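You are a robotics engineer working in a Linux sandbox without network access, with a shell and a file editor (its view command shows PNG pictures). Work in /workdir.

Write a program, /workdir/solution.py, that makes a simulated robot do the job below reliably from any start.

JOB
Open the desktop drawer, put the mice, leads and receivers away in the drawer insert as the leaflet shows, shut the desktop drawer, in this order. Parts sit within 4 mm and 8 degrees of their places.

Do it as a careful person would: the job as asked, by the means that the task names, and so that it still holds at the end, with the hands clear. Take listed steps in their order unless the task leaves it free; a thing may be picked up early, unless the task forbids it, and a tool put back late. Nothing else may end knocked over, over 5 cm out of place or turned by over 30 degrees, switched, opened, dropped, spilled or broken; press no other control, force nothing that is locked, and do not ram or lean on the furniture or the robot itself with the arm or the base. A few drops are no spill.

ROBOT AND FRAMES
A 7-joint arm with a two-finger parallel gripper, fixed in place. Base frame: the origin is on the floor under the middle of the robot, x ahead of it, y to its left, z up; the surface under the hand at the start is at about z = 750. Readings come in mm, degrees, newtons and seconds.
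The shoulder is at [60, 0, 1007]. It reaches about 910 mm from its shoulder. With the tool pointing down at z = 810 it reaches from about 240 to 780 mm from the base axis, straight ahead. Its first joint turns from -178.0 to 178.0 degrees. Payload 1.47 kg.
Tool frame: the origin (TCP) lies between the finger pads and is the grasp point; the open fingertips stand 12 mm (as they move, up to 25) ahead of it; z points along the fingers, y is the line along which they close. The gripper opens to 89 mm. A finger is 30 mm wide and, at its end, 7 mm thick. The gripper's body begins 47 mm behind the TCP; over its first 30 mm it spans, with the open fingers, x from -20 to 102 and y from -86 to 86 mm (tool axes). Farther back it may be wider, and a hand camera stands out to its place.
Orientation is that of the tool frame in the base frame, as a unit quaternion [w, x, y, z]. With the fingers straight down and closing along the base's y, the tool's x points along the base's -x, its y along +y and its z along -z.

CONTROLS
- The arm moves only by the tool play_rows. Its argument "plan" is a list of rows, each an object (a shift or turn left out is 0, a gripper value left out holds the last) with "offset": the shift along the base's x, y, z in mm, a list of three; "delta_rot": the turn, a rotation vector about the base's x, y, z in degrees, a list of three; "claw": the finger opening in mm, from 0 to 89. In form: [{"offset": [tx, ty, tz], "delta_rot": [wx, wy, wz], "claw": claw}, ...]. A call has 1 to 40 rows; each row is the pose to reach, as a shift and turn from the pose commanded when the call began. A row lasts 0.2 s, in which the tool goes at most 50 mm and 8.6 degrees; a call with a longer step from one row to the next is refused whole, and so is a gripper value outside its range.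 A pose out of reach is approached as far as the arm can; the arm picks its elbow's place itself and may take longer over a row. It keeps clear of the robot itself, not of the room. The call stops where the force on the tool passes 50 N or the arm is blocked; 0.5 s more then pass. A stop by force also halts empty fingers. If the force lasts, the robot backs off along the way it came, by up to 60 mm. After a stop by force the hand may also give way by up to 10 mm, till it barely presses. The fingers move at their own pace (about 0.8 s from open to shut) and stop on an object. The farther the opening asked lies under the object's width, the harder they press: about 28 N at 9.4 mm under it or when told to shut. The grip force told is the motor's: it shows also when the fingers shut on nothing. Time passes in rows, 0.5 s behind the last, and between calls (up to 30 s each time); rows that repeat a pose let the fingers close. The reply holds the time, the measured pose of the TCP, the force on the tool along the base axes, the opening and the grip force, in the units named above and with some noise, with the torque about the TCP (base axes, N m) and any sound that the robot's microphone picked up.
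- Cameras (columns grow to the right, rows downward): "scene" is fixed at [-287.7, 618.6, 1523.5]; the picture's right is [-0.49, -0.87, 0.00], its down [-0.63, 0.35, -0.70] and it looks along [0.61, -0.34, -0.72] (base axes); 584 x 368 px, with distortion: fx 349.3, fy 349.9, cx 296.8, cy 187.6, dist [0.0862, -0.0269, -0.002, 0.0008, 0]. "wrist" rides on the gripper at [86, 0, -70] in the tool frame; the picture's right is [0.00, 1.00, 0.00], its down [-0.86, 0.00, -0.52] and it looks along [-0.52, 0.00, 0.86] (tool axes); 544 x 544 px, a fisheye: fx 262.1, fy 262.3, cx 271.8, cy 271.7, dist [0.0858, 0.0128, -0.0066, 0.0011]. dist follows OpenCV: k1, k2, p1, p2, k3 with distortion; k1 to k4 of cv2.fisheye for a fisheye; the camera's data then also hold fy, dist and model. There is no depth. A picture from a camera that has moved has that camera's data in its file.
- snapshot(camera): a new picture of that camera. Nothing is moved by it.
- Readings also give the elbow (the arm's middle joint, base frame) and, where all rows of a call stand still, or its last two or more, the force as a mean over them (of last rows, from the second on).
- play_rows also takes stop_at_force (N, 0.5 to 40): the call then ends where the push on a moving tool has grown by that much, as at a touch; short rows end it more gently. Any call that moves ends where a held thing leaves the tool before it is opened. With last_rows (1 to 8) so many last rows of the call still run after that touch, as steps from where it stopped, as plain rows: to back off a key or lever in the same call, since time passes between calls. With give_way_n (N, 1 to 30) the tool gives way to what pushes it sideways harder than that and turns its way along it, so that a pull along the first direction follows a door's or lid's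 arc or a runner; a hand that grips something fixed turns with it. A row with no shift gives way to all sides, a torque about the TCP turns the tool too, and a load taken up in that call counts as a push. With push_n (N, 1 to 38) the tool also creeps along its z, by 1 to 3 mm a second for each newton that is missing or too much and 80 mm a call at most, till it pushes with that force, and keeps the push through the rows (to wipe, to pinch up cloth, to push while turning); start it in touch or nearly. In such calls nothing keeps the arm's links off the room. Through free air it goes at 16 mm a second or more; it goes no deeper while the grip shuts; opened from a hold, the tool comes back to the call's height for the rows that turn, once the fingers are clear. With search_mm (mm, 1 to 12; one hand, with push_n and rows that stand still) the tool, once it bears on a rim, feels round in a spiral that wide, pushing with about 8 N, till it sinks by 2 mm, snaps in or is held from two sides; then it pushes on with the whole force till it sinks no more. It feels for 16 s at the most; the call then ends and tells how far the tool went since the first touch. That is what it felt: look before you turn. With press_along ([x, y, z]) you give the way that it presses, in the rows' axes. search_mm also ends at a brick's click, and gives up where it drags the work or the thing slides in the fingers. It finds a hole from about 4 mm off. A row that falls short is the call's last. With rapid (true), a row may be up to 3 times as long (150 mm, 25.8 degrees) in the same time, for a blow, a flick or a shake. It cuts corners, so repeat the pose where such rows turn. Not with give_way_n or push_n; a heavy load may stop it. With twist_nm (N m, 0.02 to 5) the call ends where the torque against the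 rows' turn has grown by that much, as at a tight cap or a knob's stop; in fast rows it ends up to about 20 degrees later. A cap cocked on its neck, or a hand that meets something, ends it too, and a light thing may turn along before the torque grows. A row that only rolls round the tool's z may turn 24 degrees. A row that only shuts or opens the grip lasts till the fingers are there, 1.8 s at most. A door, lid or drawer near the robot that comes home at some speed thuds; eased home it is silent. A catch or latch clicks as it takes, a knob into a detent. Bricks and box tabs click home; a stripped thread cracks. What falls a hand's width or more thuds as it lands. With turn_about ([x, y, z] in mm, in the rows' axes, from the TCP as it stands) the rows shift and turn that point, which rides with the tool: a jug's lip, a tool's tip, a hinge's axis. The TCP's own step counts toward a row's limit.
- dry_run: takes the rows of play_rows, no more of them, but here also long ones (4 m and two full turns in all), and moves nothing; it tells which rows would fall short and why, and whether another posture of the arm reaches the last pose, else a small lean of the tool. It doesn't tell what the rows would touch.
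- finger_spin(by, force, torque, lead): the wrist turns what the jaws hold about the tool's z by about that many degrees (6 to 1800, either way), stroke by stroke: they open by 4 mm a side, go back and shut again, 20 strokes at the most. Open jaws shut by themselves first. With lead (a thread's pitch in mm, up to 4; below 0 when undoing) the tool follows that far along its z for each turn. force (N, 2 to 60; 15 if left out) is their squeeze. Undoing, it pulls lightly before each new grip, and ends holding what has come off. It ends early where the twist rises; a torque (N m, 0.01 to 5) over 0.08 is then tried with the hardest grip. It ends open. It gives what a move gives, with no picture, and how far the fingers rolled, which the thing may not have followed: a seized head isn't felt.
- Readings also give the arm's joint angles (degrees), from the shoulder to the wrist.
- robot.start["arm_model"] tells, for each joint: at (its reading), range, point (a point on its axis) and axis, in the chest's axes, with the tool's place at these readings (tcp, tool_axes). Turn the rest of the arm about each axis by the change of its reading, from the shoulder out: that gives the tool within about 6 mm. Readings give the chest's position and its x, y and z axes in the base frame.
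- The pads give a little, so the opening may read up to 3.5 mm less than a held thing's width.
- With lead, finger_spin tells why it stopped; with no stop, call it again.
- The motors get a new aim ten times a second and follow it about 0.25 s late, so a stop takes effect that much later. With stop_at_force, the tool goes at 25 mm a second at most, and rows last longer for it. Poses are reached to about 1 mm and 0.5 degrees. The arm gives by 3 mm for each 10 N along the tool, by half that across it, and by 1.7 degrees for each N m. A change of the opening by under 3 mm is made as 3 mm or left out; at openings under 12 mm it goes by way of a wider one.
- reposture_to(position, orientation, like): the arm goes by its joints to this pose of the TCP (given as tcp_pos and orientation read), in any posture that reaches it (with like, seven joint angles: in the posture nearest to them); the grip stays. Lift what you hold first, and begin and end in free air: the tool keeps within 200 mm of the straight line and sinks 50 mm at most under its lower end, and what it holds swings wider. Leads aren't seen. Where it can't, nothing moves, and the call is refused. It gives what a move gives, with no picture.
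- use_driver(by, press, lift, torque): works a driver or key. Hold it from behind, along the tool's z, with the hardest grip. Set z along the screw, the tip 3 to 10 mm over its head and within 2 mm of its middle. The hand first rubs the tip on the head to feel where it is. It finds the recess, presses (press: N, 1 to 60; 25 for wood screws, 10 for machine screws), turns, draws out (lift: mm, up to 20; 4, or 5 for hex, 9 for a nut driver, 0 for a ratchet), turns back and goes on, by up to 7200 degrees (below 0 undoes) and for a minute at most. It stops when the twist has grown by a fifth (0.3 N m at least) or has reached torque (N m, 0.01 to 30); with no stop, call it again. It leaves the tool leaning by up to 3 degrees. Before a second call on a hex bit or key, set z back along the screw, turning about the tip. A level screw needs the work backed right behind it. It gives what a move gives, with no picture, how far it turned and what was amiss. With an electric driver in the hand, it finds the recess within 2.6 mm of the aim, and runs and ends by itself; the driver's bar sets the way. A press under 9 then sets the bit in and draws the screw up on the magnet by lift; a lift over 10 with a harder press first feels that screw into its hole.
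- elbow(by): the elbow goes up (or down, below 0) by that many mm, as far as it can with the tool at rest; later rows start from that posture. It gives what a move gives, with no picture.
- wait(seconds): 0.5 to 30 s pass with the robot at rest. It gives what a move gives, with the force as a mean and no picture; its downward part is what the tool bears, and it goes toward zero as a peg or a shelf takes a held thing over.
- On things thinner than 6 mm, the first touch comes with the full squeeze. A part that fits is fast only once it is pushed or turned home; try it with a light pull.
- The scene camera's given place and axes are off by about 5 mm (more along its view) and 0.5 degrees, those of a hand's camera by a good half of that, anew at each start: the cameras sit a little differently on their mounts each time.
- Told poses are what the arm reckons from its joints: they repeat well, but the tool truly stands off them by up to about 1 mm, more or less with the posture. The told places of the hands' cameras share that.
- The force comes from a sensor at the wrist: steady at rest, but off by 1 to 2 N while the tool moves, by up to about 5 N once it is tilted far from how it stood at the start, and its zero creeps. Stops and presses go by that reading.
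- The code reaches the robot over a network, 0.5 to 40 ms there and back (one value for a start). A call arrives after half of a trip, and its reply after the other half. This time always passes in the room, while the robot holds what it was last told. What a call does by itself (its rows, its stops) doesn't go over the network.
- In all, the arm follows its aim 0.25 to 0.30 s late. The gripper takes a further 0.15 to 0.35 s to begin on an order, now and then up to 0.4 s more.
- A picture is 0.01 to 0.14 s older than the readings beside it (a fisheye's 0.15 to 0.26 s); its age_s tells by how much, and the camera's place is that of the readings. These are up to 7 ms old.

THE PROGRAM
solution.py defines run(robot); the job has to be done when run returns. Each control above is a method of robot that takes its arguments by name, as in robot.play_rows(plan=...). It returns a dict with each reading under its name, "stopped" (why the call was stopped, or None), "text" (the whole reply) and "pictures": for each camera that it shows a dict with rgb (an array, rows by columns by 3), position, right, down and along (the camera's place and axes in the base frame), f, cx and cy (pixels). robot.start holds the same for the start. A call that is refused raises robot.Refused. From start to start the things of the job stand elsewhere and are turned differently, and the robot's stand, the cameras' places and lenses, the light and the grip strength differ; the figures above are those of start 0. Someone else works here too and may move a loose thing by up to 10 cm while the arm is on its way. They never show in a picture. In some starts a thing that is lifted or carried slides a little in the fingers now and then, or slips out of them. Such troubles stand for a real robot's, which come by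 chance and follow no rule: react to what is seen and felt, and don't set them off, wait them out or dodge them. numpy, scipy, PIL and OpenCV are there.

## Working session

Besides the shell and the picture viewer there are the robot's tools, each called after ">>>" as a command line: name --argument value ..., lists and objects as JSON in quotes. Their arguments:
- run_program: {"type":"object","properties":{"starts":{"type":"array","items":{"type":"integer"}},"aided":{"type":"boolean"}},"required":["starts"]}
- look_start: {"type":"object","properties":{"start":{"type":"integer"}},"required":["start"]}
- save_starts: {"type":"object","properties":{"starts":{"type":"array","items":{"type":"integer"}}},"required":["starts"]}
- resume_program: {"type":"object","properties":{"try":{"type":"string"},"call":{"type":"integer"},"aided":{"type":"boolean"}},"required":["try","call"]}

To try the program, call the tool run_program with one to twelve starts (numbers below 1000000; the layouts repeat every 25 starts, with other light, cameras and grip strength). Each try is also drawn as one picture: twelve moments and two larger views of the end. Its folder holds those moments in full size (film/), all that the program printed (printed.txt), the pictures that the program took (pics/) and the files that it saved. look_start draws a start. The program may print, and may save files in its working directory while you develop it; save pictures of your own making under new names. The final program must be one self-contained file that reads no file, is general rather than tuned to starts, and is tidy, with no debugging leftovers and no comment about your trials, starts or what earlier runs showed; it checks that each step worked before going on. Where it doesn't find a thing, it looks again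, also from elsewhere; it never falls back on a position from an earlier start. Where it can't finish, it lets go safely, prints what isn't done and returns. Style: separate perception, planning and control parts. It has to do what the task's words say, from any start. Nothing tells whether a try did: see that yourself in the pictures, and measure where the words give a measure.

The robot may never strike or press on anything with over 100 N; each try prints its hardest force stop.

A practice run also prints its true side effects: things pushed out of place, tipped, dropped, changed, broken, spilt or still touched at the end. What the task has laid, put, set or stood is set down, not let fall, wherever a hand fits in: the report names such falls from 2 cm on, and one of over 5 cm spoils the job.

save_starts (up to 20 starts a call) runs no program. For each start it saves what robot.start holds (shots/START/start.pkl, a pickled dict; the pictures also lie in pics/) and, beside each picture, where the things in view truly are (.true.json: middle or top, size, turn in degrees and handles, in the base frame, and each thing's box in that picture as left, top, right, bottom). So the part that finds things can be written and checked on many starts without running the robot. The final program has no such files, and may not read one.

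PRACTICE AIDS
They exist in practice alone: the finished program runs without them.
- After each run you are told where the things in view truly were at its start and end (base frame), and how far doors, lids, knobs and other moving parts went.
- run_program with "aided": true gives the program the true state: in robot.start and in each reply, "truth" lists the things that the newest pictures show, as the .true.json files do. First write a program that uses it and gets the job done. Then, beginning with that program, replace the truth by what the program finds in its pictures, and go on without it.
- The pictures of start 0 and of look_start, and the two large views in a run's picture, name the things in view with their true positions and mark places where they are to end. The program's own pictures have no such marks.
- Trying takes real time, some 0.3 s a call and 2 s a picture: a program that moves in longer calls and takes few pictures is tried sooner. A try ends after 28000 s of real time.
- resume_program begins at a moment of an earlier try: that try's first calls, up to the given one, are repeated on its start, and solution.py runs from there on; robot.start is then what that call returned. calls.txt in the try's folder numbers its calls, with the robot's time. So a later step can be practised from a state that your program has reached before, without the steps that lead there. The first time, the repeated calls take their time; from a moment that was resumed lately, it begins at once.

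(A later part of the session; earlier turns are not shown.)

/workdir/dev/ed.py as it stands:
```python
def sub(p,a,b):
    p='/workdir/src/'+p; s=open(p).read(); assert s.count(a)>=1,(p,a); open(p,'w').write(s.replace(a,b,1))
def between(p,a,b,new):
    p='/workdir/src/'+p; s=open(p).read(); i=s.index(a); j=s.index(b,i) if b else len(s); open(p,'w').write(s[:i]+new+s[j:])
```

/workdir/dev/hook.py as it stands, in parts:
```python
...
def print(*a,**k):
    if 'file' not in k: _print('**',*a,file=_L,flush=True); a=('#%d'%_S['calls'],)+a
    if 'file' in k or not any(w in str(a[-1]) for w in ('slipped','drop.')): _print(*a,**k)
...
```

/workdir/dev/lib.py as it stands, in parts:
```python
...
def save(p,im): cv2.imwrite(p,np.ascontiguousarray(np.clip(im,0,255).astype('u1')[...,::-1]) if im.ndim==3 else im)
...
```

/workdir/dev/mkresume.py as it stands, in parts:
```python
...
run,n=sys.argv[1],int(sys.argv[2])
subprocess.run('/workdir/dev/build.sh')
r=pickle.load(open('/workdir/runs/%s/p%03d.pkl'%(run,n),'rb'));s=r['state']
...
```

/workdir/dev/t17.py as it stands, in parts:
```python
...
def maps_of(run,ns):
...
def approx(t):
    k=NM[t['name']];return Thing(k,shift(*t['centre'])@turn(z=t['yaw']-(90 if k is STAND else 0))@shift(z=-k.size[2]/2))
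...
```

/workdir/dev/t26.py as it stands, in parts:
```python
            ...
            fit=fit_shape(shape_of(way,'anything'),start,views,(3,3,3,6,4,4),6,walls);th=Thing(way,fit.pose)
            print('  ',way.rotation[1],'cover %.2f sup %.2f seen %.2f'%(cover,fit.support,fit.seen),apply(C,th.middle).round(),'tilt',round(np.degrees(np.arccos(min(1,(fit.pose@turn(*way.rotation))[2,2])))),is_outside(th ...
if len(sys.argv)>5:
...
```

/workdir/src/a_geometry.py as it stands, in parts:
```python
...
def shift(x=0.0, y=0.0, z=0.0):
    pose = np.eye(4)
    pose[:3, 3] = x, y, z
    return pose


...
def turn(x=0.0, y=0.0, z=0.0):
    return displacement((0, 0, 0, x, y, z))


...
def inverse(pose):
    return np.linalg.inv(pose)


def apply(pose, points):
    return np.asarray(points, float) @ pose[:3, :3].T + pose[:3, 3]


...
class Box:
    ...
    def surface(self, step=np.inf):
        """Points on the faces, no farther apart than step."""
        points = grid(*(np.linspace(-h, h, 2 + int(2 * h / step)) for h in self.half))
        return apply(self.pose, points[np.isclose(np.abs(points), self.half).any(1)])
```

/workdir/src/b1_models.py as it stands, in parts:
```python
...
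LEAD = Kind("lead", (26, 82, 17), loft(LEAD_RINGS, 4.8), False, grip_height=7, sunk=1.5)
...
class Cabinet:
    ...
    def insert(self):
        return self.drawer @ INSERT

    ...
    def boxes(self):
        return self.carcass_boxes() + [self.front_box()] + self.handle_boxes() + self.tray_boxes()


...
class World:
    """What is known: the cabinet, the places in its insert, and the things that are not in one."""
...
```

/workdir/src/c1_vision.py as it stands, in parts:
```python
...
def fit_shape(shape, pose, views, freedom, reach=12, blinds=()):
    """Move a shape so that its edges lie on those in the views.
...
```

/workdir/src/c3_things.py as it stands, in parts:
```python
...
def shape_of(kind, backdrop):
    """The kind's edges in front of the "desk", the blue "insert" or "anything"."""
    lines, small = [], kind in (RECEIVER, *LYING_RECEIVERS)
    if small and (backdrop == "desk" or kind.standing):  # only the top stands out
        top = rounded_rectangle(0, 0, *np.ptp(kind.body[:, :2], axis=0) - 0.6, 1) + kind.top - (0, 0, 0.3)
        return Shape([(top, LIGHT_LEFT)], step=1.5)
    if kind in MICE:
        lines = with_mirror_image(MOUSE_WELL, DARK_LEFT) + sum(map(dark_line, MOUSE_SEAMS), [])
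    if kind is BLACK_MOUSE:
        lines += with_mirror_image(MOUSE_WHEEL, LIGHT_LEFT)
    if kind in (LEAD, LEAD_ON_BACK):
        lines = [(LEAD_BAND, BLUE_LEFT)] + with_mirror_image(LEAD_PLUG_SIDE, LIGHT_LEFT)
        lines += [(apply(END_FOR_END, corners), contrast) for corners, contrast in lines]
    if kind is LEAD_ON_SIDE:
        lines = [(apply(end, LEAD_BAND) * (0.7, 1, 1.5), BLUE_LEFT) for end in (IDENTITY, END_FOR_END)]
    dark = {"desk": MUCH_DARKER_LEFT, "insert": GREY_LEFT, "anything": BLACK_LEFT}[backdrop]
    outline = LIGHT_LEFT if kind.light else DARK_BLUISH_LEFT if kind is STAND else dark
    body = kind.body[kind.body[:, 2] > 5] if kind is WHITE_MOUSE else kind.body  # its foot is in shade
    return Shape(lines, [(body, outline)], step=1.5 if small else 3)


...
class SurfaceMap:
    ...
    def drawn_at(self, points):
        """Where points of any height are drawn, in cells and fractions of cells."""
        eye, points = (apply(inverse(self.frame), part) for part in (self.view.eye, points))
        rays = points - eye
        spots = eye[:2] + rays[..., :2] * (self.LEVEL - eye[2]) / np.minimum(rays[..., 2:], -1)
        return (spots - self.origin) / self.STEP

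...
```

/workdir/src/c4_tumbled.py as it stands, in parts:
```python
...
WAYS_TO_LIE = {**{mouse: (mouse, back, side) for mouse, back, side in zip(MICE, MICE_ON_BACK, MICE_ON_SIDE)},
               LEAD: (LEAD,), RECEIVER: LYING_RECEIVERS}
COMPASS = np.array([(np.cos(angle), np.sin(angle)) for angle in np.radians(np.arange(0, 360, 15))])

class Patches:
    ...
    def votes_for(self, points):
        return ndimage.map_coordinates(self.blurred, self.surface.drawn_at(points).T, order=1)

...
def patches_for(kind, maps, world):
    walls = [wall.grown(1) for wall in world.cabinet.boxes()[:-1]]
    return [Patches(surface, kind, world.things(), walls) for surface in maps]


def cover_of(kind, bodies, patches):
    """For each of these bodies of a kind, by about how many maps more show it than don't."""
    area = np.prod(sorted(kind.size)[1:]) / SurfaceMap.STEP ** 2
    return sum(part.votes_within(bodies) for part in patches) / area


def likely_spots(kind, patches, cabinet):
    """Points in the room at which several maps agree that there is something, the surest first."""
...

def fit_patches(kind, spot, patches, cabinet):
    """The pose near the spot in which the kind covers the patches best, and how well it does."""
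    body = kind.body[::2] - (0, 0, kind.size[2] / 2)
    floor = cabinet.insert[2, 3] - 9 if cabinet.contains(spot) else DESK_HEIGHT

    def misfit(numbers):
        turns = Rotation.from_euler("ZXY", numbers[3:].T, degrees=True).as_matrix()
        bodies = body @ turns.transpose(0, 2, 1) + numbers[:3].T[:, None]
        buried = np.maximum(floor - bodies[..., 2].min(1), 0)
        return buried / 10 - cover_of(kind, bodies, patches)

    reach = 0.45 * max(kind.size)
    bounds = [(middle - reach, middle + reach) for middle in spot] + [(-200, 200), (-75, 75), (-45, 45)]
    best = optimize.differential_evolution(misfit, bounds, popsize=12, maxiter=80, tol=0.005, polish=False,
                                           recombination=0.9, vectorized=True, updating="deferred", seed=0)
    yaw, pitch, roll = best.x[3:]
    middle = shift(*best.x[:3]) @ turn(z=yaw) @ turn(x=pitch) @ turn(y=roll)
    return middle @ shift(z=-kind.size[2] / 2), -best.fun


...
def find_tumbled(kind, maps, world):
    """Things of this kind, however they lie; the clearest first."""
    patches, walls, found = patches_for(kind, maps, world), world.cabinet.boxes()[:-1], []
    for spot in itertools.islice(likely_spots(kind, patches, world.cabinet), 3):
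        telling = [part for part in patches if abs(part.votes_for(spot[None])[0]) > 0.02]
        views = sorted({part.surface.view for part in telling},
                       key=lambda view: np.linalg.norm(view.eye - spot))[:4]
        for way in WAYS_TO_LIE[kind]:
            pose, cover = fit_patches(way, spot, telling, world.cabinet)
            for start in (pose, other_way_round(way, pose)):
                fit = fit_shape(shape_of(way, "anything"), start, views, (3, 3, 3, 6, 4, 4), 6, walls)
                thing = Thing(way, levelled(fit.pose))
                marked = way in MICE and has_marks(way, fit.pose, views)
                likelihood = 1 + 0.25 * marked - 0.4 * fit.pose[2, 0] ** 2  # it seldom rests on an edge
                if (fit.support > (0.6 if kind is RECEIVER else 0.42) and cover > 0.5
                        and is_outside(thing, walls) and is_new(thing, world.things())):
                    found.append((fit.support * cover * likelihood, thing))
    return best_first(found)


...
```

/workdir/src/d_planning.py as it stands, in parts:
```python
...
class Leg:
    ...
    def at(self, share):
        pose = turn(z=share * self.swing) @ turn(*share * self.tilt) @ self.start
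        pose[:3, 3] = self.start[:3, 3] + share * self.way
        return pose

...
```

View /tmp/o.png

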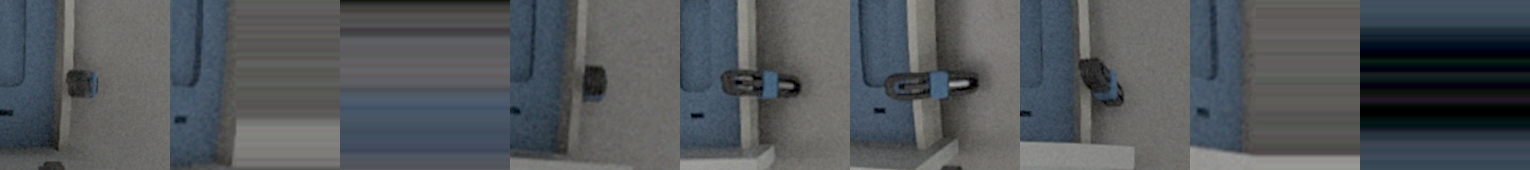

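```bash
cd /workdir/dev; cat > /tmp/a.py <<'E'
import sys;sys.path.insert(0,'/workdir/dev')
from t17 import *
rs,c,desk,ins,T=maps_of('041_start138',range(73,82));C=inverse(c.pose)
W=World(c,[],[approx(t) for t in T if t['tilt']<2]);walls=c.boxes()[:-1]
maps=desk[2:]+ins;P=patches_for(LEAD,maps,W)
true=c.pose@shift(261,-94,37)@turn(z=88)@turn(x=54)@shift(z=-8.5)
b=apply(true,LEAD.body)[None]
print([round(float(cover_of(LEAD,b,[p])[0]),1) for p in P],cover_of(LEAD,b,P))
spot=c.at(273,-92,17)
print('votes',[round(float(p.votes_for(spot[None])[0]),2) for p in P])
for ps in (P,[p for p in P if abs(p.votes_for(spot[None])[0])>.02]):
    pose,cov=fit_patches(LEAD,spot,ps,c);print(vec(C@pose@shift(z=8.5)).round(),cov)
vs=[r['view'] for r in rs[4:7]];f=fit_shape(shape_of(LEAD,'anything'),true,vs,(3,3,3,6,4,4),6,walls);print(f.support,vec(inverse(true)@f.pose))
ims=[]
for p in P:
    cc=p.surface.drawn_at(b[0]);m=cc.mean(0)
    im=cv2.getRectSubPix(np.pad(p.votes,60),(56,56),(float(m[1])+60,float(m[0])+60));im=cv2.resize(im,None,fx=2,fy=2,interpolation=0)
    im=np.dstack([(im+.6)*150]*3).astype('u1').copy();cv2.polylines(im,[cv2.convexHull(((cc-m)[:,::-1]*2+56).astype('i4'))],True,(255,0,0));ims.append(im)
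save('/tmp/o.png',np.hstack([ims[i] for i in (1,2,3,4,7,10,11,12,13)]))
E
python /tmp/a.py
```

```text
[0.0, 0.2, 0.3, 0.3, 0.4, 0.0, 0.0, 0.0, 0.0, 0.0, 0.0, 0.1, 0.2, 0.0, 0.0, 0.0] [1.44]
votes [0.0, 0.77, 0.95, 0.95, 0.89, 0.0, 0.0, 0.0, 0.0, 0.0, 0.0, 0.0, 0.0, 0.0, 0.0, 0.0]
[ 266. -100.   19.  -20.    3.  177.] 1.9151058482557963
[265. -79.  17.  -9. -18.  14.] 1.8291531833283767
0.6822146913589343 [ 1.14  0.38 -1.36 -0.64 -1.4  -1.64]
```

View /tmp/o.png

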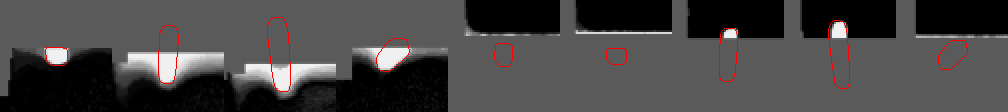

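```bash
cd /workdir; cat > /tmp/e.py <<'E'
import sys;sys.path.insert(0,'/workdir/dev')
from ed import *
sub('c4_tumbled.py',"def fit_patches(kind, spot, patches, cabinet):","def fit_patches(kind, spot, pitches, patches, cabinet):")
sub('c4_tumbled.py',"[(-200, 200), (-75, 75), (-45, 45)]","[(-200, 200), pitches, (-45, 45)]")
sub('c4_tumbled.py',"""        for way in WAYS_TO_LIE[kind]:
            pose, cover = fit_patches(way, spot, telling, world.cabinet)
""","""        for way, pitches in itertools.product(WAYS_TO_LIE[kind], PITCHES if kind is LEAD else [(-75, 75)]):
            pose, cover = fit_patches(way, spot, pitches, telling, world.cabinet)
""")
sub('c4_tumbled.py',"COMPASS = ","PITCHES = [(-30, 30), (30, 55), (55, 85)]  # a lead is slim, and is easily mistaken for a wall's shadow\nCOMPASS = ")
E
cp src/c4_tumbled.py /tmp/c4.bak; python /tmp/e.py; cd dev; cat > /tmp/a.py <<'E'
import sys;sys.path.insert(0,'/workdir/dev')
from t17 import *
rs,c,desk,ins,T=maps_of('041_start138',range(73,82));C=inverse(c.pose)
W=World(c,[],[approx(t) for t in T if t['tilt']<2]);walls=c.boxes()[:-1]
maps=desk[2:]+ins;P=patches_for(LEAD,maps,W)
for spot in itertools.islice(likely_spots(LEAD,P,c),2):
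  for ps in (P,[p for p in P if abs(p.votes_for(spot[None])[0])>.02]):
    vs=sorted({p.surface.view for p in ps if abs(p.votes_for(spot[None])[0])>.02},key=lambda v:np.linalg.norm(v.eye-spot))[:4]
    for pt in PITCHES:
        pose,cov=fit_patches(LEAD,spot,pt,ps,c);f=fit_shape(shape_of(LEAD,'anything'),pose,vs,(3,3,3,6,4,4),6,walls)
        print(len(ps),pt,apply(C@pose,(0,0,8.5)).round(),'%.2f sup %.2f'%(cov,f.support),apply(C@f.pose,(0,0,8.5)).round(),(C@f.pose)[:3,1])
E
python /tmp/a.py
```

```text
16 (-30, 30) [267. -99.  19.] 1.92 sup 0.34 [263. -98.  17.] [ 0.06 -0.99  0.13]
16 (30, 55) [266. -97.  27.] 1.59 sup 0.36 [ 262. -102.   24.] [ 0.02 -0.91  0.41]
16 (55, 85) [261. -94.  37.] 1.51 sup 0.68 [260. -93.  36.] [-0.59  0.05  0.8 ]
4 (-30, 30) [ 266. -101.   16.] 1.86 sup 0.34 [262. -98.  14.] [-0.01  1.   -0.02]
4 (30, 55) [265. -90.  27.] 1.63 sup 0.30 [262. -94.  30.] [ 0.11 -0.75  0.65]
4 (55, 85) [261. -94.  37.] 1.28 sup 0.68 [260. -93.  37.] [-0.6   0.04  0.8 ]
16 (-30, 30) [265. -93.  27.] 1.76 sup 0.31 [262. -98.  23.] [-0.03  0.99 -0.15]
16 (30, 55) [258. -93.  48.] 1.15 sup 0.69 [260. -93.  36.] [-0.6   0.05  0.8 ]
16 (55, 85) [255. -96.  55.] 0.92 sup 0.38 [253. -94.  51.] [-0.57  0.2   0.8 ]
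4 (-30, 30) [256. -72.  29.] 0.64 sup 0.31 [253. -72.  27.] [ 0.29 -0.95 -0.08]
4 (30, 55) [ 252. -117.   46.] 0.70 sup 0.34 [ 252. -117.   46.] [-0.33  0.82  0.46]
4 (55, 85) [251. -94.  55.] 0.56 sup 0.45 [255. -93.  44.] [-0.61  0.09  0.79]
```

```bash
cd /workdir && ls && ls dev && wc -l src/*.py && cat dev/build.sh
```

```text
__pycache__
dev
pics
runs
shots
solution.py
src
start0
v
ba.py
base.py
build.sh
cam.py
chaos.py
close.py
collect_survey.py
drop.py
ed.py
ex1.py
ex2.py
ex3.py
ex4.py
ex5.py
feat.py
grip1.py
grip2.py
grip3.py
hook.py
leaf1.py
lg.sh
lib.py
ls.sh
meas.py
meas2.py
mkchaos.sh
mkdrop.sh
mkresume.py
mkscatter.sh
mont.py
old_explore.py
rec.py
scatter.py
shapefit.py
slips.py
smoke.py
spoil.py
src_bak1
src_bak2
src_bak3
src_bak4
src_bak5
summ.py
t1.py
t10.py
t11.py
t12.py
t13.py
t14.py
t15.py
t16.py
t17.py
t18.py
t19.py
t2.py
t20.py
t21.py
t22.py
t23.py
t24.py
t25.py
t26.py
t27.py
t28.py
t29.py
t3.py
t30.py
t31.py
t32.py
t4.py
t5.py
t6.py
t7.py
t8.py
t9.py
two.py
until.py
ver.py
   133 src/a_geometry.py
    66 src/b0_shapes.py
   329 src/b1_models.py
   132 src/c1_vision.py
   116 src/c2_cabinet.py
   317 src/c3_things.py
   148 src/c4_tumbled.py
   485 src/d_planning.py
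   148 src/e_control.py
   334 src/f_skills.py
   198 src/g_job.py
  2406 total
#!/bin/bash
cd /workdir; cat src/*.py > solution.py; [ "$1" = final ] || cat dev/hook.py >> solution.py; python -m py_compile solution.py && wc -l solution.py
```

```bash
cd /workdir && dev/build.sh && time python dev/t9.py 2>&1 | tail -40
```

```text
2511 solution.py
0 P:w az90 l0 c1 d162 | P:l az90 l0 c3 d180 | OPEN | w az90 l10 c3 | w az90 l10 c5 | b az90 l10 c4 | b az90 l10 c7 | l az90 l10 c4 | l az-90 l0 c5 | r az90 l0 c5 | r az90 l0 c7 8.2
1 P:w az90 l18 c9 d157 | P:w az90 l0 c1 d137 | P:b az90 l10 c3 d153 | P:l az90 l10 c6 d148 | OPEN | w az90 l10 c3 | w az90 l10 c5 | b az90 l10 c3 | b az90 l10 c5 | l az90 l10 c5 | l az90 l10 c7 | r az90 l0 c5 | r az90 l0 c7 26.9
2 P:w az90 l0 c0 d52 | P:l az90 l0 c1 d130 | P:l az90 l0 c1 d170 | P:r az90 l0 c3 d66 | OPEN | w az90 l10 c3 | w az90 l10 c6 | b az90 l10 c3 | b az90 l10 c6 | l az-90 l0 c4 | l az90 l10 c5 | r az90 l0 c4 | r az90 l0 c6 | home True 6.2
3 P:w az90 l0 c1 d105 | P:l az90 l0 c1 d108 | P:l az90 l0 c7 d158 | OPEN | w az90 l10 c3 | w az90 l10 c5 | b az90 l10 c4 | b az90 l0 c6 | l az90 l10 c4 | l az90 l10 c5 | r az90 l0 c5 | r az90 l0 c7 4.6
4 P:w az90 l0 c1 d80 | P:w az90 l0 c0 d72 | P:b az90 l10 c4 d235 | P:l az90 l0 c0 d52 | P:b az-90 l0 c0 d14 | OPEN | w az90 l10 c3 | w az90 l10 c5 | b az90 l10 c3 | b az90 l10 c6 | l az-90 l0 c5 | l az90 l10 c5 | r az90 l0 c5 | r az90 l0 c7 9.0
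5 P:w az90 l0 c1 d181 | P:b az-90 l0 c0 d53 | P:b az90 l0 c1 d89 | P:w az-90 l0 c0 d55 | OPEN | w az90 l10 c3 | w az90 l10 c6 | b az90 l10 c3 | b az90 l10 c5 | l az-90 l0 c5 | l az90 l10 c5 | r az90 l0 c5 | r az90 l0 c7 6.4
6 P:b az90 l0 c2 d258 | P:l az90 l18 c11 d185 | P:l az90 l0 c0 d10 | OPEN | w az90 l10 c4 | w az90 l10 c10 | b az90 l10 c3 | b az90 l10 c5 | l az90 l10 c5 | l az90 l10 c5 | r az90 l0 c5 | r az90 l0 c7 9.5
7 P:w az90 l0 c1 d113 | P:b az90 l0 c0 d71 | P:l az180 l18 c16 d181 | OPEN | w az90 l10 c3 | w az90 l10 c5 | b az90 l10 c3 | b az90 l10 c6 | l az90 l10 c5 | l az90 l10 c5 | r az90 l0 c5 | r az90 l0 c6 4.1
8 P:w az90 l0 c6 d263 | P:l az90 l0 c0 d37 | OPEN | w az90 l10 c3 | w az90 l10 c5 | b az-90 l0 c2 | b az-90 l10 c8 | l az-90 l0 c4 | l az90 l10 c5 | r az90 l0 c4 | r az90 l0 c6 4.5
9 P:w az-90 l-10 c5 d76 | P:l az90 l10 c3 d179 | OPEN | w az90 l10 c3 | w az90 l10 c9 | b az-90 l0 c4 | b az90 l0 c11 | l az90 l10 c5 | l az90 l10 c6 | r az90 l0 c9 | r az90 l0 c11 9.4
10 P:w az90 l0 c1 d82 | P:b az90 l0 c1 d111 | P:r az90 l0 c0 d37 | OPEN | w az90 l10 c3 | w az90 l10 c6 | b az-90 l0 c3 | b az90 l10 c6 | l az-90 l0 c4 | l az90 l10 c7 | r az90 l0 c5 | r az90 l0 c9 | home True 5.3
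11 P:w az-90 l0 c2 d63 | P:b az-90 l0 c2 d96 | P:l az90 l0 c0 d72 | OPEN | w az90 l10 c3 | w az90 l10 c6 | b az90 l10 c3 | b az90 l10 c6 | l az90 l10 c4 | l az-90 l0 c7 | r az90 l0 c5 | r az90 l0 c7 3.9
12 P:w az90 l0 c0 d16 | P:b az90 l0 c0 d69 | P:l az90 l0 c0 d59 | P:l az-90 l0 c2 d131 | OPEN | w az90 l10 c3 | w az90 l10 c8 | b az90 l10 c3 | b az90 l10 c7 | l az90 l10 c5 | l az90 l10 c5 | r az90 l0 c4 | r az90 l0 c7 5.5
13 P:w az90 l0 c1 d200 | P:b az90 l0 c0 d74 | P:l az90 l0 c0 d36 | OPEN | w az90 l10 c3 | w az90 l10 c5 | b az90 l10 c3 | b az90 l10 c6 | l az-90 l0 c4 | l az90 l10 c5 | r az90 l0 c5 | r az90 l0 c6 4.4
14 P:w az-90 l-18 c6 d59 | P:b az-90 l0 c6 d179 | P:l az-90 l10 c3 d143 | OPEN | w az90 l10 c3 | w az90 l10 c6 | b az90 l10 c3 | b az90 l10 c5 | l az-90 l0 c4 | l az90 l10 c7 | r az90 l0 c5 | r az90 l0 c7 4.9
15 P:w az90 l10 c11 d186 | P:b az-90 l10 c4 d143 | P:l az90 l0 c2 d243 | OPEN | w az90 l10 c3 | w az90 l10 c6 | b az90 l10 c3 | b az-90 l0 c6 | l az90 l10 c4 | l az-90 l10 c6 | r az90 l0 c5 | r az90 l0 c7 5.6
16 P:b az90 l0 c1 d192 | OPEN | w az-90 l10 c5 | w az90 l0 c11 | b az90 l10 c3 | b az90 l10 c6 | l az90 l10 c4 | l az-90 l0 c9 | r az90 l0 c4 | r az90 l0 c6 6.1
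17 P:w az90 l0 c0 d46 | P:w az-90 l10 c4 d76 | P:b az90 l0 c0 d13 | P:b az90 l0 c8 d148 | P:l az90 l0 c0 d42 | P:l az90 l10 c5 d159 | OPEN | w az90 l10 c3 | w az90 l10 c5 | b az90 l10 c6 | b az90 l10 c5 | l az90 l10 c5 | l az90 l10 c5 | r az90 l0 c5 | r az90 l0 c7 9.8
18 P:w az-90 l-18 c9 d119 | P:l az90 l0 c1 d122 | P:l az90 l0 c1 d113 | OPEN | w az90 l10 c3 | w az90 l10 c6 | b az90 l10 c3 | b az90 l10 c6 | l az90 l10 c5 | l az90 l10 c5 | r az90 l0 c5 | r az90 l0 c7 4.7
19 P:b az-90 l0 c2 d113 | P:b az90 l0 c0 d33 | P:l az90 l0 c1 d91 | P:r az90 l0 c0 d45 | OPEN | w az90 l10 c4 | w az90 l0 c9 | b az90 l10 c3 | b az90 l10 c5 | l az90 l10 c5 | l az-90 l0 c5 | r az90 l0 c4 | r az90 l0 c6 | home True 4.4
20 P:l az90 l0 c1 d111 | P:l az90 l10 c3 d99 | P:r az90 l0 c0 d37 | P:b az90 l-10 c3 d114 | OPEN | w az90 l10 c4 | w az90 l0 c6 | b az90 l10 c4 | b az90 l10 c6 | l az90 l10 c4 | l az90 l10 c5 | r az90 l0 c4 | r az90 l0 c7 | home True 5.5
21 P:w az90 l0 c1 d161 | P:w az90 l0 c4 d87 | P:b az90 l0 c1 d103 | OPEN | w az-90 l0 c6 | w az90 l10 c5 | b az90 l10 c3 | b az90 l10 c7 | l az90 l10 c5 | l az-90 l0 c5 | r az90 l0 c5 | r az90 l0 c7 11.7
22 P:b az90 l-10 c3 d150 | P:l az-90 l10 c4 d135 | OPEN | w az90 l0 c4 | w az90 l28 c8 | b az90 l10 c4 | b az90 l10 c5 | l az90 l10 c4 | l az-90 l10 c7 | r az90 l0 c5 | r az90 l0 c7 8.3
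23 P:w az90 l0 c1 d106 | P:b az90 l0 c1 d109 | P:l az90 l0 c1 d118 | OPEN | w az90 l10 c3 | w az90 l10 c6 | b az90 l10 c3 | b az90 l10 c6 | l az90 l10 c5 | l az90 l10 c5 | r az90 l0 c5 | r az90 l0 c7 4.3
24 P:l az90 l0 c1 d125 | P:l az90 l0 c1 d117 | P:w az90 l0 c0 d63 | OPEN | w az90 l10 c3 | w az90 l0 c11 | b az90 l10 c4 | b az90 l10 c9 | l az90 l10 c4 | l az90 l10 c5 | r az90 l0 c5 | r az90 l0 c7 7.0
real	3m0.869s
user	3m0.906s
sys	0m0.089s
```

```bash
cd /workdir && cat src/a_geometry.py src/b0_shapes.py src/b1_models.py
```

```text
"""Open a desktop drawer, put mice, leads and receivers into its insert, and shut it.

The parts are geometry, models of the things, perception, planning, control and the job.
Units are mm, degrees and newtons. A pose is a 4x4 matrix, in the robot's base frame unless
its name says otherwise.
"""
import contextlib
import functools
import itertools
from dataclasses import dataclass, field, replace

import cv2
import numpy as np
from scipy import ndimage, optimize
from scipy.spatial.transform import Rotation

# ======================================================================================
# Geometry
# ======================================================================================

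IDENTITY = np.eye(4)


def shift(x=0.0, y=0.0, z=0.0):
    pose = np.eye(4)
    pose[:3, 3] = x, y, z
    return pose


def displacement(vector):
    """The pose for a shift (first three values) and a rotation vector (last three)."""
    pose = shift(*vector[:3])
    pose[:3, :3] = cv2.Rodrigues(np.radians(np.array(vector[3:], float)))[0]
    return pose


def turn(x=0.0, y=0.0, z=0.0):
    return displacement((0, 0, 0, x, y, z))


def raised(pose, height):
    return shift(z=height) @ pose


def inverse(pose):
    return np.linalg.inv(pose)


def apply(pose, points):
    return np.asarray(points, float) @ pose[:3, :3].T + pose[:3, 3]


def difference(start, goal):
    """Shift and rotation vector, along the base axes, that lead from start to goal."""
    rotation = Rotation.from_matrix(goal[:3, :3] @ start[:3, :3].T)
    return goal[:3, 3] - start[:3, 3], rotation.as_rotvec(degrees=True)


def nudged(pose, way, spin):
    """The pose after a shift and a turn about its own origin, both along the base axes."""
    return shift(*pose[:3, 3] + way) @ turn(*spin) @ shift(*-pose[:3, 3]) @ pose


def gap(start, goal):
    """Distance and angle between two poses."""
    return tuple(float(np.linalg.norm(part)) for part in difference(start, goal))


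def euler_angles(pose):
    return Rotation.from_matrix(pose[:3, :3]).as_euler("ZYZ", degrees=True)


def bearing(vector):
    return float(np.degrees(np.arctan2(vector[1], vector[0])))


def wrap(angle):
    return (angle + 180) % 360 - 180


def unit(vectors):
    return vectors / np.maximum(np.linalg.norm(vectors, axis=-1, keepdims=True), 1e-9)


def grid(*axes):
    """All combinations of the axes' values, one point a row."""
    return np.stack(np.meshgrid(*axes, indexing="ij"), -1).reshape(-1, len(axes)).astype(float)


def resample(corners, step):
    """Points at even steps along a polyline, and its direction at each."""
    corners = np.asarray(corners, float)
    run = np.r_[0, np.cumsum(np.linalg.norm(np.diff(corners, axis=0), axis=1))]
    count = max(2, round(run[-1] / step))
    marks = (np.arange(count) + 0.5) * run[-1] / count
    before, points, after = (np.stack([np.interp(marks + d, run, c) for c in corners.T], 1)
                             for d in (-step / 4, 0, step / 4))
    return points, unit(after - before)


class Box:
    """A cuboid, given by its x, y and z ranges in some frame."""

    def __init__(self, x, y, z, frame=IDENTITY):
        self.ranges = np.sort(np.array([x, y, z], float))
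        self.frame = frame
        self.half = np.ptp(self.ranges, axis=1) / 2
        self.pose = frame @ shift(*self.ranges.mean(1))
        self.to_local = inverse(self.pose)

    def placed(self, pose):
        return Box(*self.ranges, pose @ self.frame)

    def grown(self, margin):
        return Box(*(self.ranges + (-margin, margin)), self.frame)

    def distance(self, points):
        """Distance of each point from the box, negative inside it."""
        beyond = np.abs(apply(self.to_local, points)) - self.half
        return np.linalg.norm(np.maximum(beyond, 0), axis=-1) + np.minimum(beyond.max(-1), 0)

    def hides(self, eye, points):
        """Whether the box lies between the eye and each point."""
        start = apply(self.to_local, eye)
        way = apply(self.to_local, points) - start + 1e-9
        low, high = (-self.half - start) / way, (self.half - start) / way
        enter, leave = np.minimum(low, high).max(-1), np.maximum(low, high).min(-1)
        return (enter < leave) & (enter < 1) & (leave > 0)

    def surface(self, step=np.inf):
        """Points on the faces, no farther apart than step."""
        points = grid(*(np.linspace(-h, h, 2 + int(2 * h / step)) for h in self.half))
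        return apply(self.pose, points[np.isclose(np.abs(points), self.half).any(1)])


# ======================================================================================
# Models: shapes, the hand, the cabinet and the things
# ======================================================================================

# An edge's contrast weighs the change of red, green and blue from its left to its right side.
DARK_LEFT = (1 / 3, 1 / 3, 1 / 3)
MUCH_DARKER_LEFT = (0.14, 0.14, 0.14)  # too little weight for the soft rim of a shadow
DARK_BLUISH_LEFT = (0.6, 0.35, -0.5)
LIGHT_LEFT = (-1 / 3, -1 / 3, -1 / 3)
BLUE_LEFT = (1, 0, -1)
GREY_LEFT = (-1, 0, 0.6)  # with blue or black on the right
BLACK_LEFT = (-0.3, 0, 0.7)  # with blue or something light on the right


@dataclass
class Edges:
    points: np.ndarray
    tangents: np.ndarray
    contrast: np.ndarray

    @staticmethod
    def line(corners, contrast, step):
        points, tangents = resample(corners, step)
        return Edges(points, tangents, np.tile(np.array(contrast, float), (len(points), 1)))

    @staticmethod
    def joined(parts):
        return Edges(*(np.concatenate([getattr(part, name) for part in parts])
                       for name in ("points", "tangents", "contrast")))


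def with_mirror_image(corners, contrast):
    """A line and its counterpart on the other side of the plane x = 0."""
    return [(corners, contrast), (np.multiply(corners, (-1, 1, 1))[::-1], contrast)]


def dark_line(corners):
    """The two edges of a thin dark line that runs straight as seen from above."""
    left = 0.6 * unit(np.cross((0, 0, 1), np.subtract(corners[-1], corners[0])))
    return [(corners - left, DARK_LEFT), ((corners + left)[::-1], DARK_LEFT)]


class Shape:
    """What shows of a thing in a picture: fixed lines, and the outlines of its convex bodies."""

    def __init__(self, lines=(), bodies=(), step=4.0):
        self.lines = [Edges.line(corners, contrast, step) for corners, contrast in lines]
        self.bodies = list(bodies)
        self.step = step

    def edges(self, eye):
        outlines = [Edges.line(self.outline(points, eye), contrast, self.step)
                    for points, contrast in self.bodies]
        return Edges.joined(self.lines + outlines)

    @staticmethod
    def outline(points, eye):
        """The closed outline of a convex body as seen from the eye, with the body on its left."""
        along = unit(points.mean(0) - eye)
        right = unit(np.cross(along, np.eye(3)[np.abs(along).argmin()]))
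        rays = (points - eye) @ np.stack([right, np.cross(along, right), along], 1)
        hull = cv2.convexHull((1000 * rays[:, :2] / rays[:, 2:]).astype(np.float32),
                              clockwise=True, returnPoints=False).ravel()
        return points[np.r_[hull, hull[0]]]


def loft(rings, power, taper=0.0):
    """Points on a stack of rounded rings, each given as height, half width, rear and front."""
    angles = np.linspace(0, 2 * np.pi, 40, endpoint=False)
    x, y = (np.sign(v) * np.abs(v) ** (2 / power) for v in (np.cos(angles), np.sin(angles)))
    return np.vstack([np.c_[half * x * (1 - taper * y), rear + (front - rear) * (y + 1) / 2,
                            np.full(len(x), z)] for z, half, rear, front in rings])


def rounded_rectangle(x, y, width, length, radius):
    """A closed outline in the plane z = 0, anticlockwise."""
    points = []
    for quarter, (sx, sy) in enumerate(((1, 1), (-1, 1), (-1, -1), (1, -1))):
        for angle in np.radians(90 * quarter + np.linspace(0, 90, 6)):
            points.append((x + sx * (width / 2 - radius) + radius * np.cos(angle),
                           y + sy * (length / 2 - radius) + radius * np.sin(angle), 0))
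    return np.array(points + points[:1])


# ---- The hand, in the tool frame

FULL_OPENING = 89.0
FINGER_HALF_WIDTH = 15.0
CAMERA = (86.0, 0.0, -70.0)
HAND_BODY = Box((-25, 25), (-52, 52), (-150, -47))
HAND_FITTINGS = [Box((25, 108), (-16, 16), (-100, -65)),     # camera and bracket
                 Box((-57, -25), (-17, 17), (-122, -82)),    # connector
                 Box((-45, 45), (-45, 45), (-290, -110))]    # wrist
HAND_WHITE = grid([25], range(-24, 25, 4), range(-60, -49, 2))  # on its body, facing the camera
# Edges of one half of the open hand, as the hand's camera sees them.
HAND_EDGES = [([(-11.1, -44.4, 11.2), (10.2, -44.35, 11.15)], DARK_LEFT),
              ([(-15.05, -44.45, -21.0), (-14.95, -44.4, 7.6)], DARK_LEFT),
              ([(15.2, -46.5, 10.45), (15.25, -50.1, 10.4)], DARK_LEFT),
              ([(15.25, -51.45, 7.45), (15.15, -51.55, -4.9)], DARK_LEFT),
              ([(7.25, -65.35, -34.55), (7.1, -73.25, -42.25)], DARK_LEFT),
              ([(24.4, -28.0, -46.4), (22.8, -37.8, -46.85), (23.0, -42.9, -48.85),
                (22.85, -46.35, -51.05), (22.3, -48.55, -53.4), (22.8, -49.0, -57.0),
                (21.9, -50.6, -67.15)], LIGHT_LEFT)]


def fingertip_reach(opening):
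    """How far the fingertips stand ahead of the TCP; they swing on links 55 mm long."""
    return float(np.sqrt(55 ** 2 - (opening / 2 - 9) ** 2) - 30)


def finger_boxes(opening):
    boxes = []
    for side in (IDENTITY, turn(z=180)):
        tip = side @ shift(0, opening / 2, fingertip_reach(opening))
        boxes += [Box((-FINGER_HALF_WIDTH, FINGER_HALF_WIDTH), (0, 7), (-42, 0), tip),
                  Box((-12, 12), (7, 12), (-42, -9), tip),
                  Box((-14, 14), (-7, 40), (-8, 8), tip @ shift(0, 8, -44) @ turn(x=-45)),
                  Box((-14, 14), (-8, 43), (-100, -66), tip)]
    return boxes


# ---- The things. Each has its origin under its middle and is gripped across its x.


@dataclass(frozen=True, eq=False)
class Kind:
    name: str
    size: tuple
    body: np.ndarray      # points whose convex hull makes its outline
    light: bool           # lighter than the desk
    grip_height: float    # of the fingertips over its underside
    play: float = 2.0     # how far off it may be and still go into its place
    probes: int = 5       # at so many spots it is tried there
    sunk: float = 3.0     # this close to the bottom of its place it is surely in
    standing: object = None       # for a thing that has fallen over: what it is when it stands,
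    rotation: tuple = (0, 0, 0)   # and the turn that it has made

    @property
    def top(self):
        """The middle of its body's upper face."""
        return np.r_[(self.body.min(0) + self.body.max(0))[:2] / 2, self.body[:, 2].max()]

    def box(self, pose=IDENTITY):
        width, length, height = self.size
        return Box((-width / 2, width / 2), (-length / 2, length / 2), (0, height), pose)


MOUSE_RINGS = [(1, 27, -49.5, 49), (7, 28.2, -50.6, 50), (18, 28, -49.7, 48.9),
               (24, 25.6, -44.2, 40.6), (28, 21.2, -30.2, 18), (31.5, 8, -12, 6)]
MOUSE_SEAMS = [[(-25, 0.7, 24.3), (-22, 0.7, 27.2), (-16, 0.7, 30), (-7, 0.7, 31.6),
                (7, 0.7, 31.6), (16, 0.7, 30), (22, 0.7, 27.2), (25, 0.7, 24.3)],
               [(0, 3, 31.8), (0, 12, 31.2)], [(0, 40, 24.3), (0, 46, 20.6)]]
MOUSE_WELL = [(0, 13.9, 30.7), (3.5, 15.4, 30.5), (4.3, 17, 30.6), (4.3, 34.3, 27), (3.5, 36.6, 25.2),
              (0, 38.4, 24.4)]  # its right half
MOUSE_WHEEL = [(3, 20, 30.5), (3, 34, 28)]  # its right side
LEAD_RINGS = [(1, 9.8, -39.5, 39.5), (4, 10.5, -39.8, 39.8), (13, 10.2, -40, 40),
              (16, 6.9, -38.6, 38.6)]
LEAD_BAND = [(8, 7.5, 17), (-8, 7.5, 17)]
LEAD_PLUG_SIDE = [(2.3, -27, 14), (2.3, -10, 14)]
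LEAD_PLUG = [(0, y, 15.5) for y in range(-25, -11, 2)]  # the silver one
LEAD_PLUG_ENDS = (-27.3, -8.75)
LEAD_FACE = 16.0  # the height of the band's rim and of the plugs; upside down, the plugs lie 3 mm lower
RECEIVER_RINGS = [(12, 7.9, -3.9, 3.9), (32.8, 7.9, -3.9, 3.9), (33.6, 7.2, -3.2, 3.2)]
PLUG_LENGTH = 11.0


def fallen(kind, rotation, grip_height):
    """The kind as it lies after this turn, again with its origin under its middle."""
    size = tuple(np.abs(apply(turn(*rotation), kind.size)).round())
    frame = shift(z=size[2] / 2) @ turn(*rotation) @ shift(z=-kind.size[2] / 2)
    return Kind(kind.name, size, apply(frame, kind.body), kind.light, grip_height,
                standing=kind, rotation=rotation)


WHITE_MOUSE = Kind("white mouse", (56, 100, 32), loft(MOUSE_RINGS, 3, 0.04), True, grip_height=10)
BLACK_MOUSE = Kind("black mouse", (56, 100, 32), loft(MOUSE_RINGS, 3, 0.04), False, grip_height=10)
LEAD = Kind("lead", (26, 82, 17), loft(LEAD_RINGS, 4.8), False, grip_height=7, sunk=1.5)
RECEIVER = Kind("receiver", (16, 8, 33), loft(RECEIVER_RINGS, 8), True,
                grip_height=19, play=0.55, probes=13, sunk=5.5)
STAND = Kind("receiver stand", (40, 90, 20), Box((-20, 20), (-45, 45), (0, 20)).surface(), False,
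             grip_height=4)
MICE = (WHITE_MOUSE, BLACK_MOUSE)
MICE_ON_BACK = tuple(fallen(mouse, (0, 180, 0), 10) for mouse in MICE)
MICE_ON_SIDE = tuple(fallen(mouse, (0, 90, 0), 22) for mouse in MICE)  # the underside faces -x
LEAD_ON_SIDE = fallen(LEAD, (0, 90, 0), 7)
LEAD_ON_BACK = fallen(LEAD, (0, 180, 0), 3)  # passes for an upright one, but for a close look
LYING_RECEIVERS = (fallen(RECEIVER, (-90, 0, 0), 2.5),                 # the plug points to -y
                   fallen(RECEIVER, (-69.28, 69.28, 69.28), 4))
FALLEN = (*MICE_ON_BACK, *MICE_ON_SIDE, LEAD_ON_SIDE, *LYING_RECEIVERS)
STOWING_ORDER = (WHITE_MOUSE, BLACK_MOUSE, LEAD, RECEIVER)
STAND_SLOTS = [shift(0, y, 20 - PLUG_LENGTH) @ turn(z=90) for y in (-22, 22)]


@dataclass(eq=False)
class Thing:
    kind: Kind
    pose: np.ndarray

    @property
    def box(self):
        return self.kind.box(self.pose)

    @property
    def middle(self):
        return self.box.pose[:3, 3]

    @property
    def on_desk(self):
        """Whether it lies flat on the desk."""
        return self.pose[2, 3] < DESK_HEIGHT + 2 and self.pose[2, 2] > 0.999


# ---- The leaflet: a sheet that leans back. Its origin is the middle of its lower edge.

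SHEET = turn(x=60)
SHEET_SIZE = (420, 300)
LEAFLET_DARK_DRAWINGS = [[(57.5, 45.5), (194, 45.5), (194, 89.5), (57.5, 89.5)],
                         [(-94, 70.5), (34.5, 44), (44, 77.5), (-82.5, 102.5)],
                         [(-197, 190), (-111.5, 172.5), (-106, 194.5), (-191, 211.5)]]
LEAFLET_PALE_DRAWINGS = [[(-197, 57.5), (-111, 40), (-105, 62.5), (-190, 79.5)],
                         [(105, 188), (190, 170.5), (196, 193), (111, 209.5)],
                         [(-100, 165), (0, 146), (0, 197), (-100, 215)],
                         [(0, 164), (99, 146), (99, 200), (0, 214)]]
LEAFLET_MICE = [(90, 59), (114, 59), (138, 59), (161.5, 59)]  # in the view from above

# ---- The cabinet. Its origin is on the desk under the middle of the shut drawer's front;
#      x points to the right and y to the back.

DESK_HEIGHT = 750.0
DESK_STRIP = ((-560, 560), (-355, 80))  # the part of the desk that is searched, in x and y
HALF_FRONT = 262.0
CABINET_TOP = 88.0
DRAWER_TRAVEL = 165.0
HANDLE = (0.0, -31.0, 55.0)
HANDLE_THICKNESS = 10.0
LEAFLET_FOOT = shift(0, 25, CABINET_TOP)
INSERT = shift(0, 95, 27)  # the middle of its top face, with the drawer shut
INSERT_SIZE = (475.0, 151.0)
INSERT_RANGES = tuple((-size / 2, size / 2) for size in INSERT_SIZE)
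MOUSE_POCKETS = [shift(x, -4.8, -9) for x in (-126, -42, 42, 126)]
LEAD_POCKETS = [shift(x, 16.2, -6.5) for x in (-198, 198)]
RECEIVER_SLOTS = [shift(x, -47.9, -PLUG_LENGTH) for x in (-198, 198)]


@dataclass
class Cabinet:
    pose: np.ndarray
    leaflet: np.ndarray
    opened: float = 0.0

    @property
    def is_open(self):
        return self.opened > DRAWER_TRAVEL - 8

    @property
    def drawer(self):
        return self.pose @ shift(y=-self.opened)

    @property
    def insert(self):
        return self.drawer @ INSERT

    def at(self, x, y, z):
        return apply(self.pose, (x, y, z))

    def contains(self, point):
        """Whether the point is in or over the drawer."""
        return bool(Box(*INSERT_RANGES, (-30, 200), self.insert).distance(point) < 5)

    def with_insert_at(self, insert):
        """The cabinet as it must stand for its insert to have this pose."""
        opened = self.opened - (inverse(self.insert) @ insert)[1, 3]
        return Cabinet(insert @ inverse(INSERT) @ shift(y=opened), self.leaflet, opened)

    def carcass_boxes(self):
        width, height = SHEET_SIZE
        return [Box((-HALF_FRONT, HALF_FRONT), (20, 260), (0, CABINET_TOP), self.pose),
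                Box((-width / 2, width / 2), (0, height), (-20, 0), self.leaflet @ SHEET)]

    def front_box(self):
        return Box((-HALF_FRONT, HALF_FRONT), (0, 18), (0, CABINET_TOP - 1), self.drawer)

    def handle_boxes(self):
        return [Box(x, y, (50, 60), self.drawer)
                for x, y in (((-53, 53), (-36, -26)), ((-53, -43), (-26, 0)), ((43, 53), (-26, 0)))]

    def tray_boxes(self):
        return [Box(x, y, (0, top), self.drawer)
                for x, y, top in (((-248, -239), (18, 181), 39), ((239, 248), (18, 181), 39),
                                  ((-248, 248), (173, 181), 39), ((-239, 239), (18, 173), 27))]

    def blinds(self):
        """What may hide a part of the insert."""
        return self.carcass_boxes() + [self.front_box()]

    def boxes(self):
        return self.carcass_boxes() + [self.front_box()] + self.handle_boxes() + self.tray_boxes()


@dataclass(eq=False)
class Place:
    kind: Kind
    local: np.ndarray  # in the insert's frame
    stowed: bool = False  # the hand has put a thing in
    filled: bool = False  # and that was still there at the last look

    @property
    def depth(self):
        return -self.local[2, 3]


@dataclass
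class World:
    """What is known: the cabinet, the places in its insert, and the things that are not in one."""

    cabinet: Cabinet
    places: list
    loose: list = field(default_factory=list)
    maps: list = field(default_factory=list)  # of the desk

    def pose_of(self, place):
        return self.cabinet.insert @ place.local

    def empty_places(self, kind):
        return [place for place in self.places if place.kind is kind and not place.filled]

    def all_loose(self, kind):
        return [thing for thing in self.loose if thing.kind.name == kind.name]

    def missing(self):
        """The kinds of which fewer things are known than places are empty."""
        return [kind for kind in STOWING_ORDER if len(self.all_loose(kind)) < len(self.empty_places(kind))]

    def things(self):
        return self.loose + [Thing(p.kind, self.pose_of(p)) for p in self.places if p.filled]

    def riders(self, thing):
        """The receivers that move along with the thing, if that is their stand."""
        slots = [thing.pose @ slot for slot in STAND_SLOTS if thing.kind is STAND]
        return [other for other in self.loose
                if other.kind is RECEIVER and any(gap(other.pose, slot)[0] < 5 for slot in slots)]

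    def movable(self):
        """The loose things, apart from those that ride on the stand."""
        riders = [rider for thing in self.loose for rider in self.riders(thing)]
        return [thing for thing in self.loose if thing not in riders]

    def astray(self):
        """The loose things that lie in the drawer, or on or against something."""
        return [thing for thing in self.movable() if not thing.on_desk]

    def without(self, thing):
        gone = [thing, *self.riders(thing)]
        return replace(self, loose=[other for other in self.loose if other not in gone])

    def with_only(self, *things):
        return replace(self, places=[], loose=list(things))

    def with_drawer_at(self, opened):
        return replace(self, cabinet=replace(self.cabinet, opened=opened))

    def moved(self, thing, pose):
        """The thing, and after it its riders, as they would be with the thing at this pose."""
        move = pose @ inverse(thing.pose)
        return [Thing(part.kind, move @ part.pose) for part in (thing, *self.riders(thing))]

    def learn(self, found):
        """Take the things found, clearest first, as the loose ones: no more than there can be."""
        self.loose = []
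        for thing in found:
            places = [place for place in self.places if place.kind.name == thing.kind.name]
            most = sum(not place.filled for place in places) if places else 1
            if len(self.all_loose(thing.kind)) < most:
                self.loose.append(thing)

    def unpack(self, place):
        """Take what sits in the place as a loose thing."""
        place.stowed = place.filled = False
        self.loose.append(Thing(place.kind, self.pose_of(place)))

    def correct(self, thing, pose):
        for part, moved in zip([thing, *self.riders(thing)], self.moved(thing, pose)):
            part.pose = moved.pose

    def is_bare(self, points):
        return np.any([surface.shows_bare(points) for surface in self.maps], axis=0).all()


def places_for(mice):
    """The insert's places, for these kinds of mice from left to right."""
    return ([Place(kind, pocket) for kind, pocket in zip(mice, MOUSE_POCKETS)]
            + [Place(LEAD, pocket) for pocket in LEAD_POCKETS]
            + [Place(RECEIVER, slot) for slot in RECEIVER_SLOTS])
```

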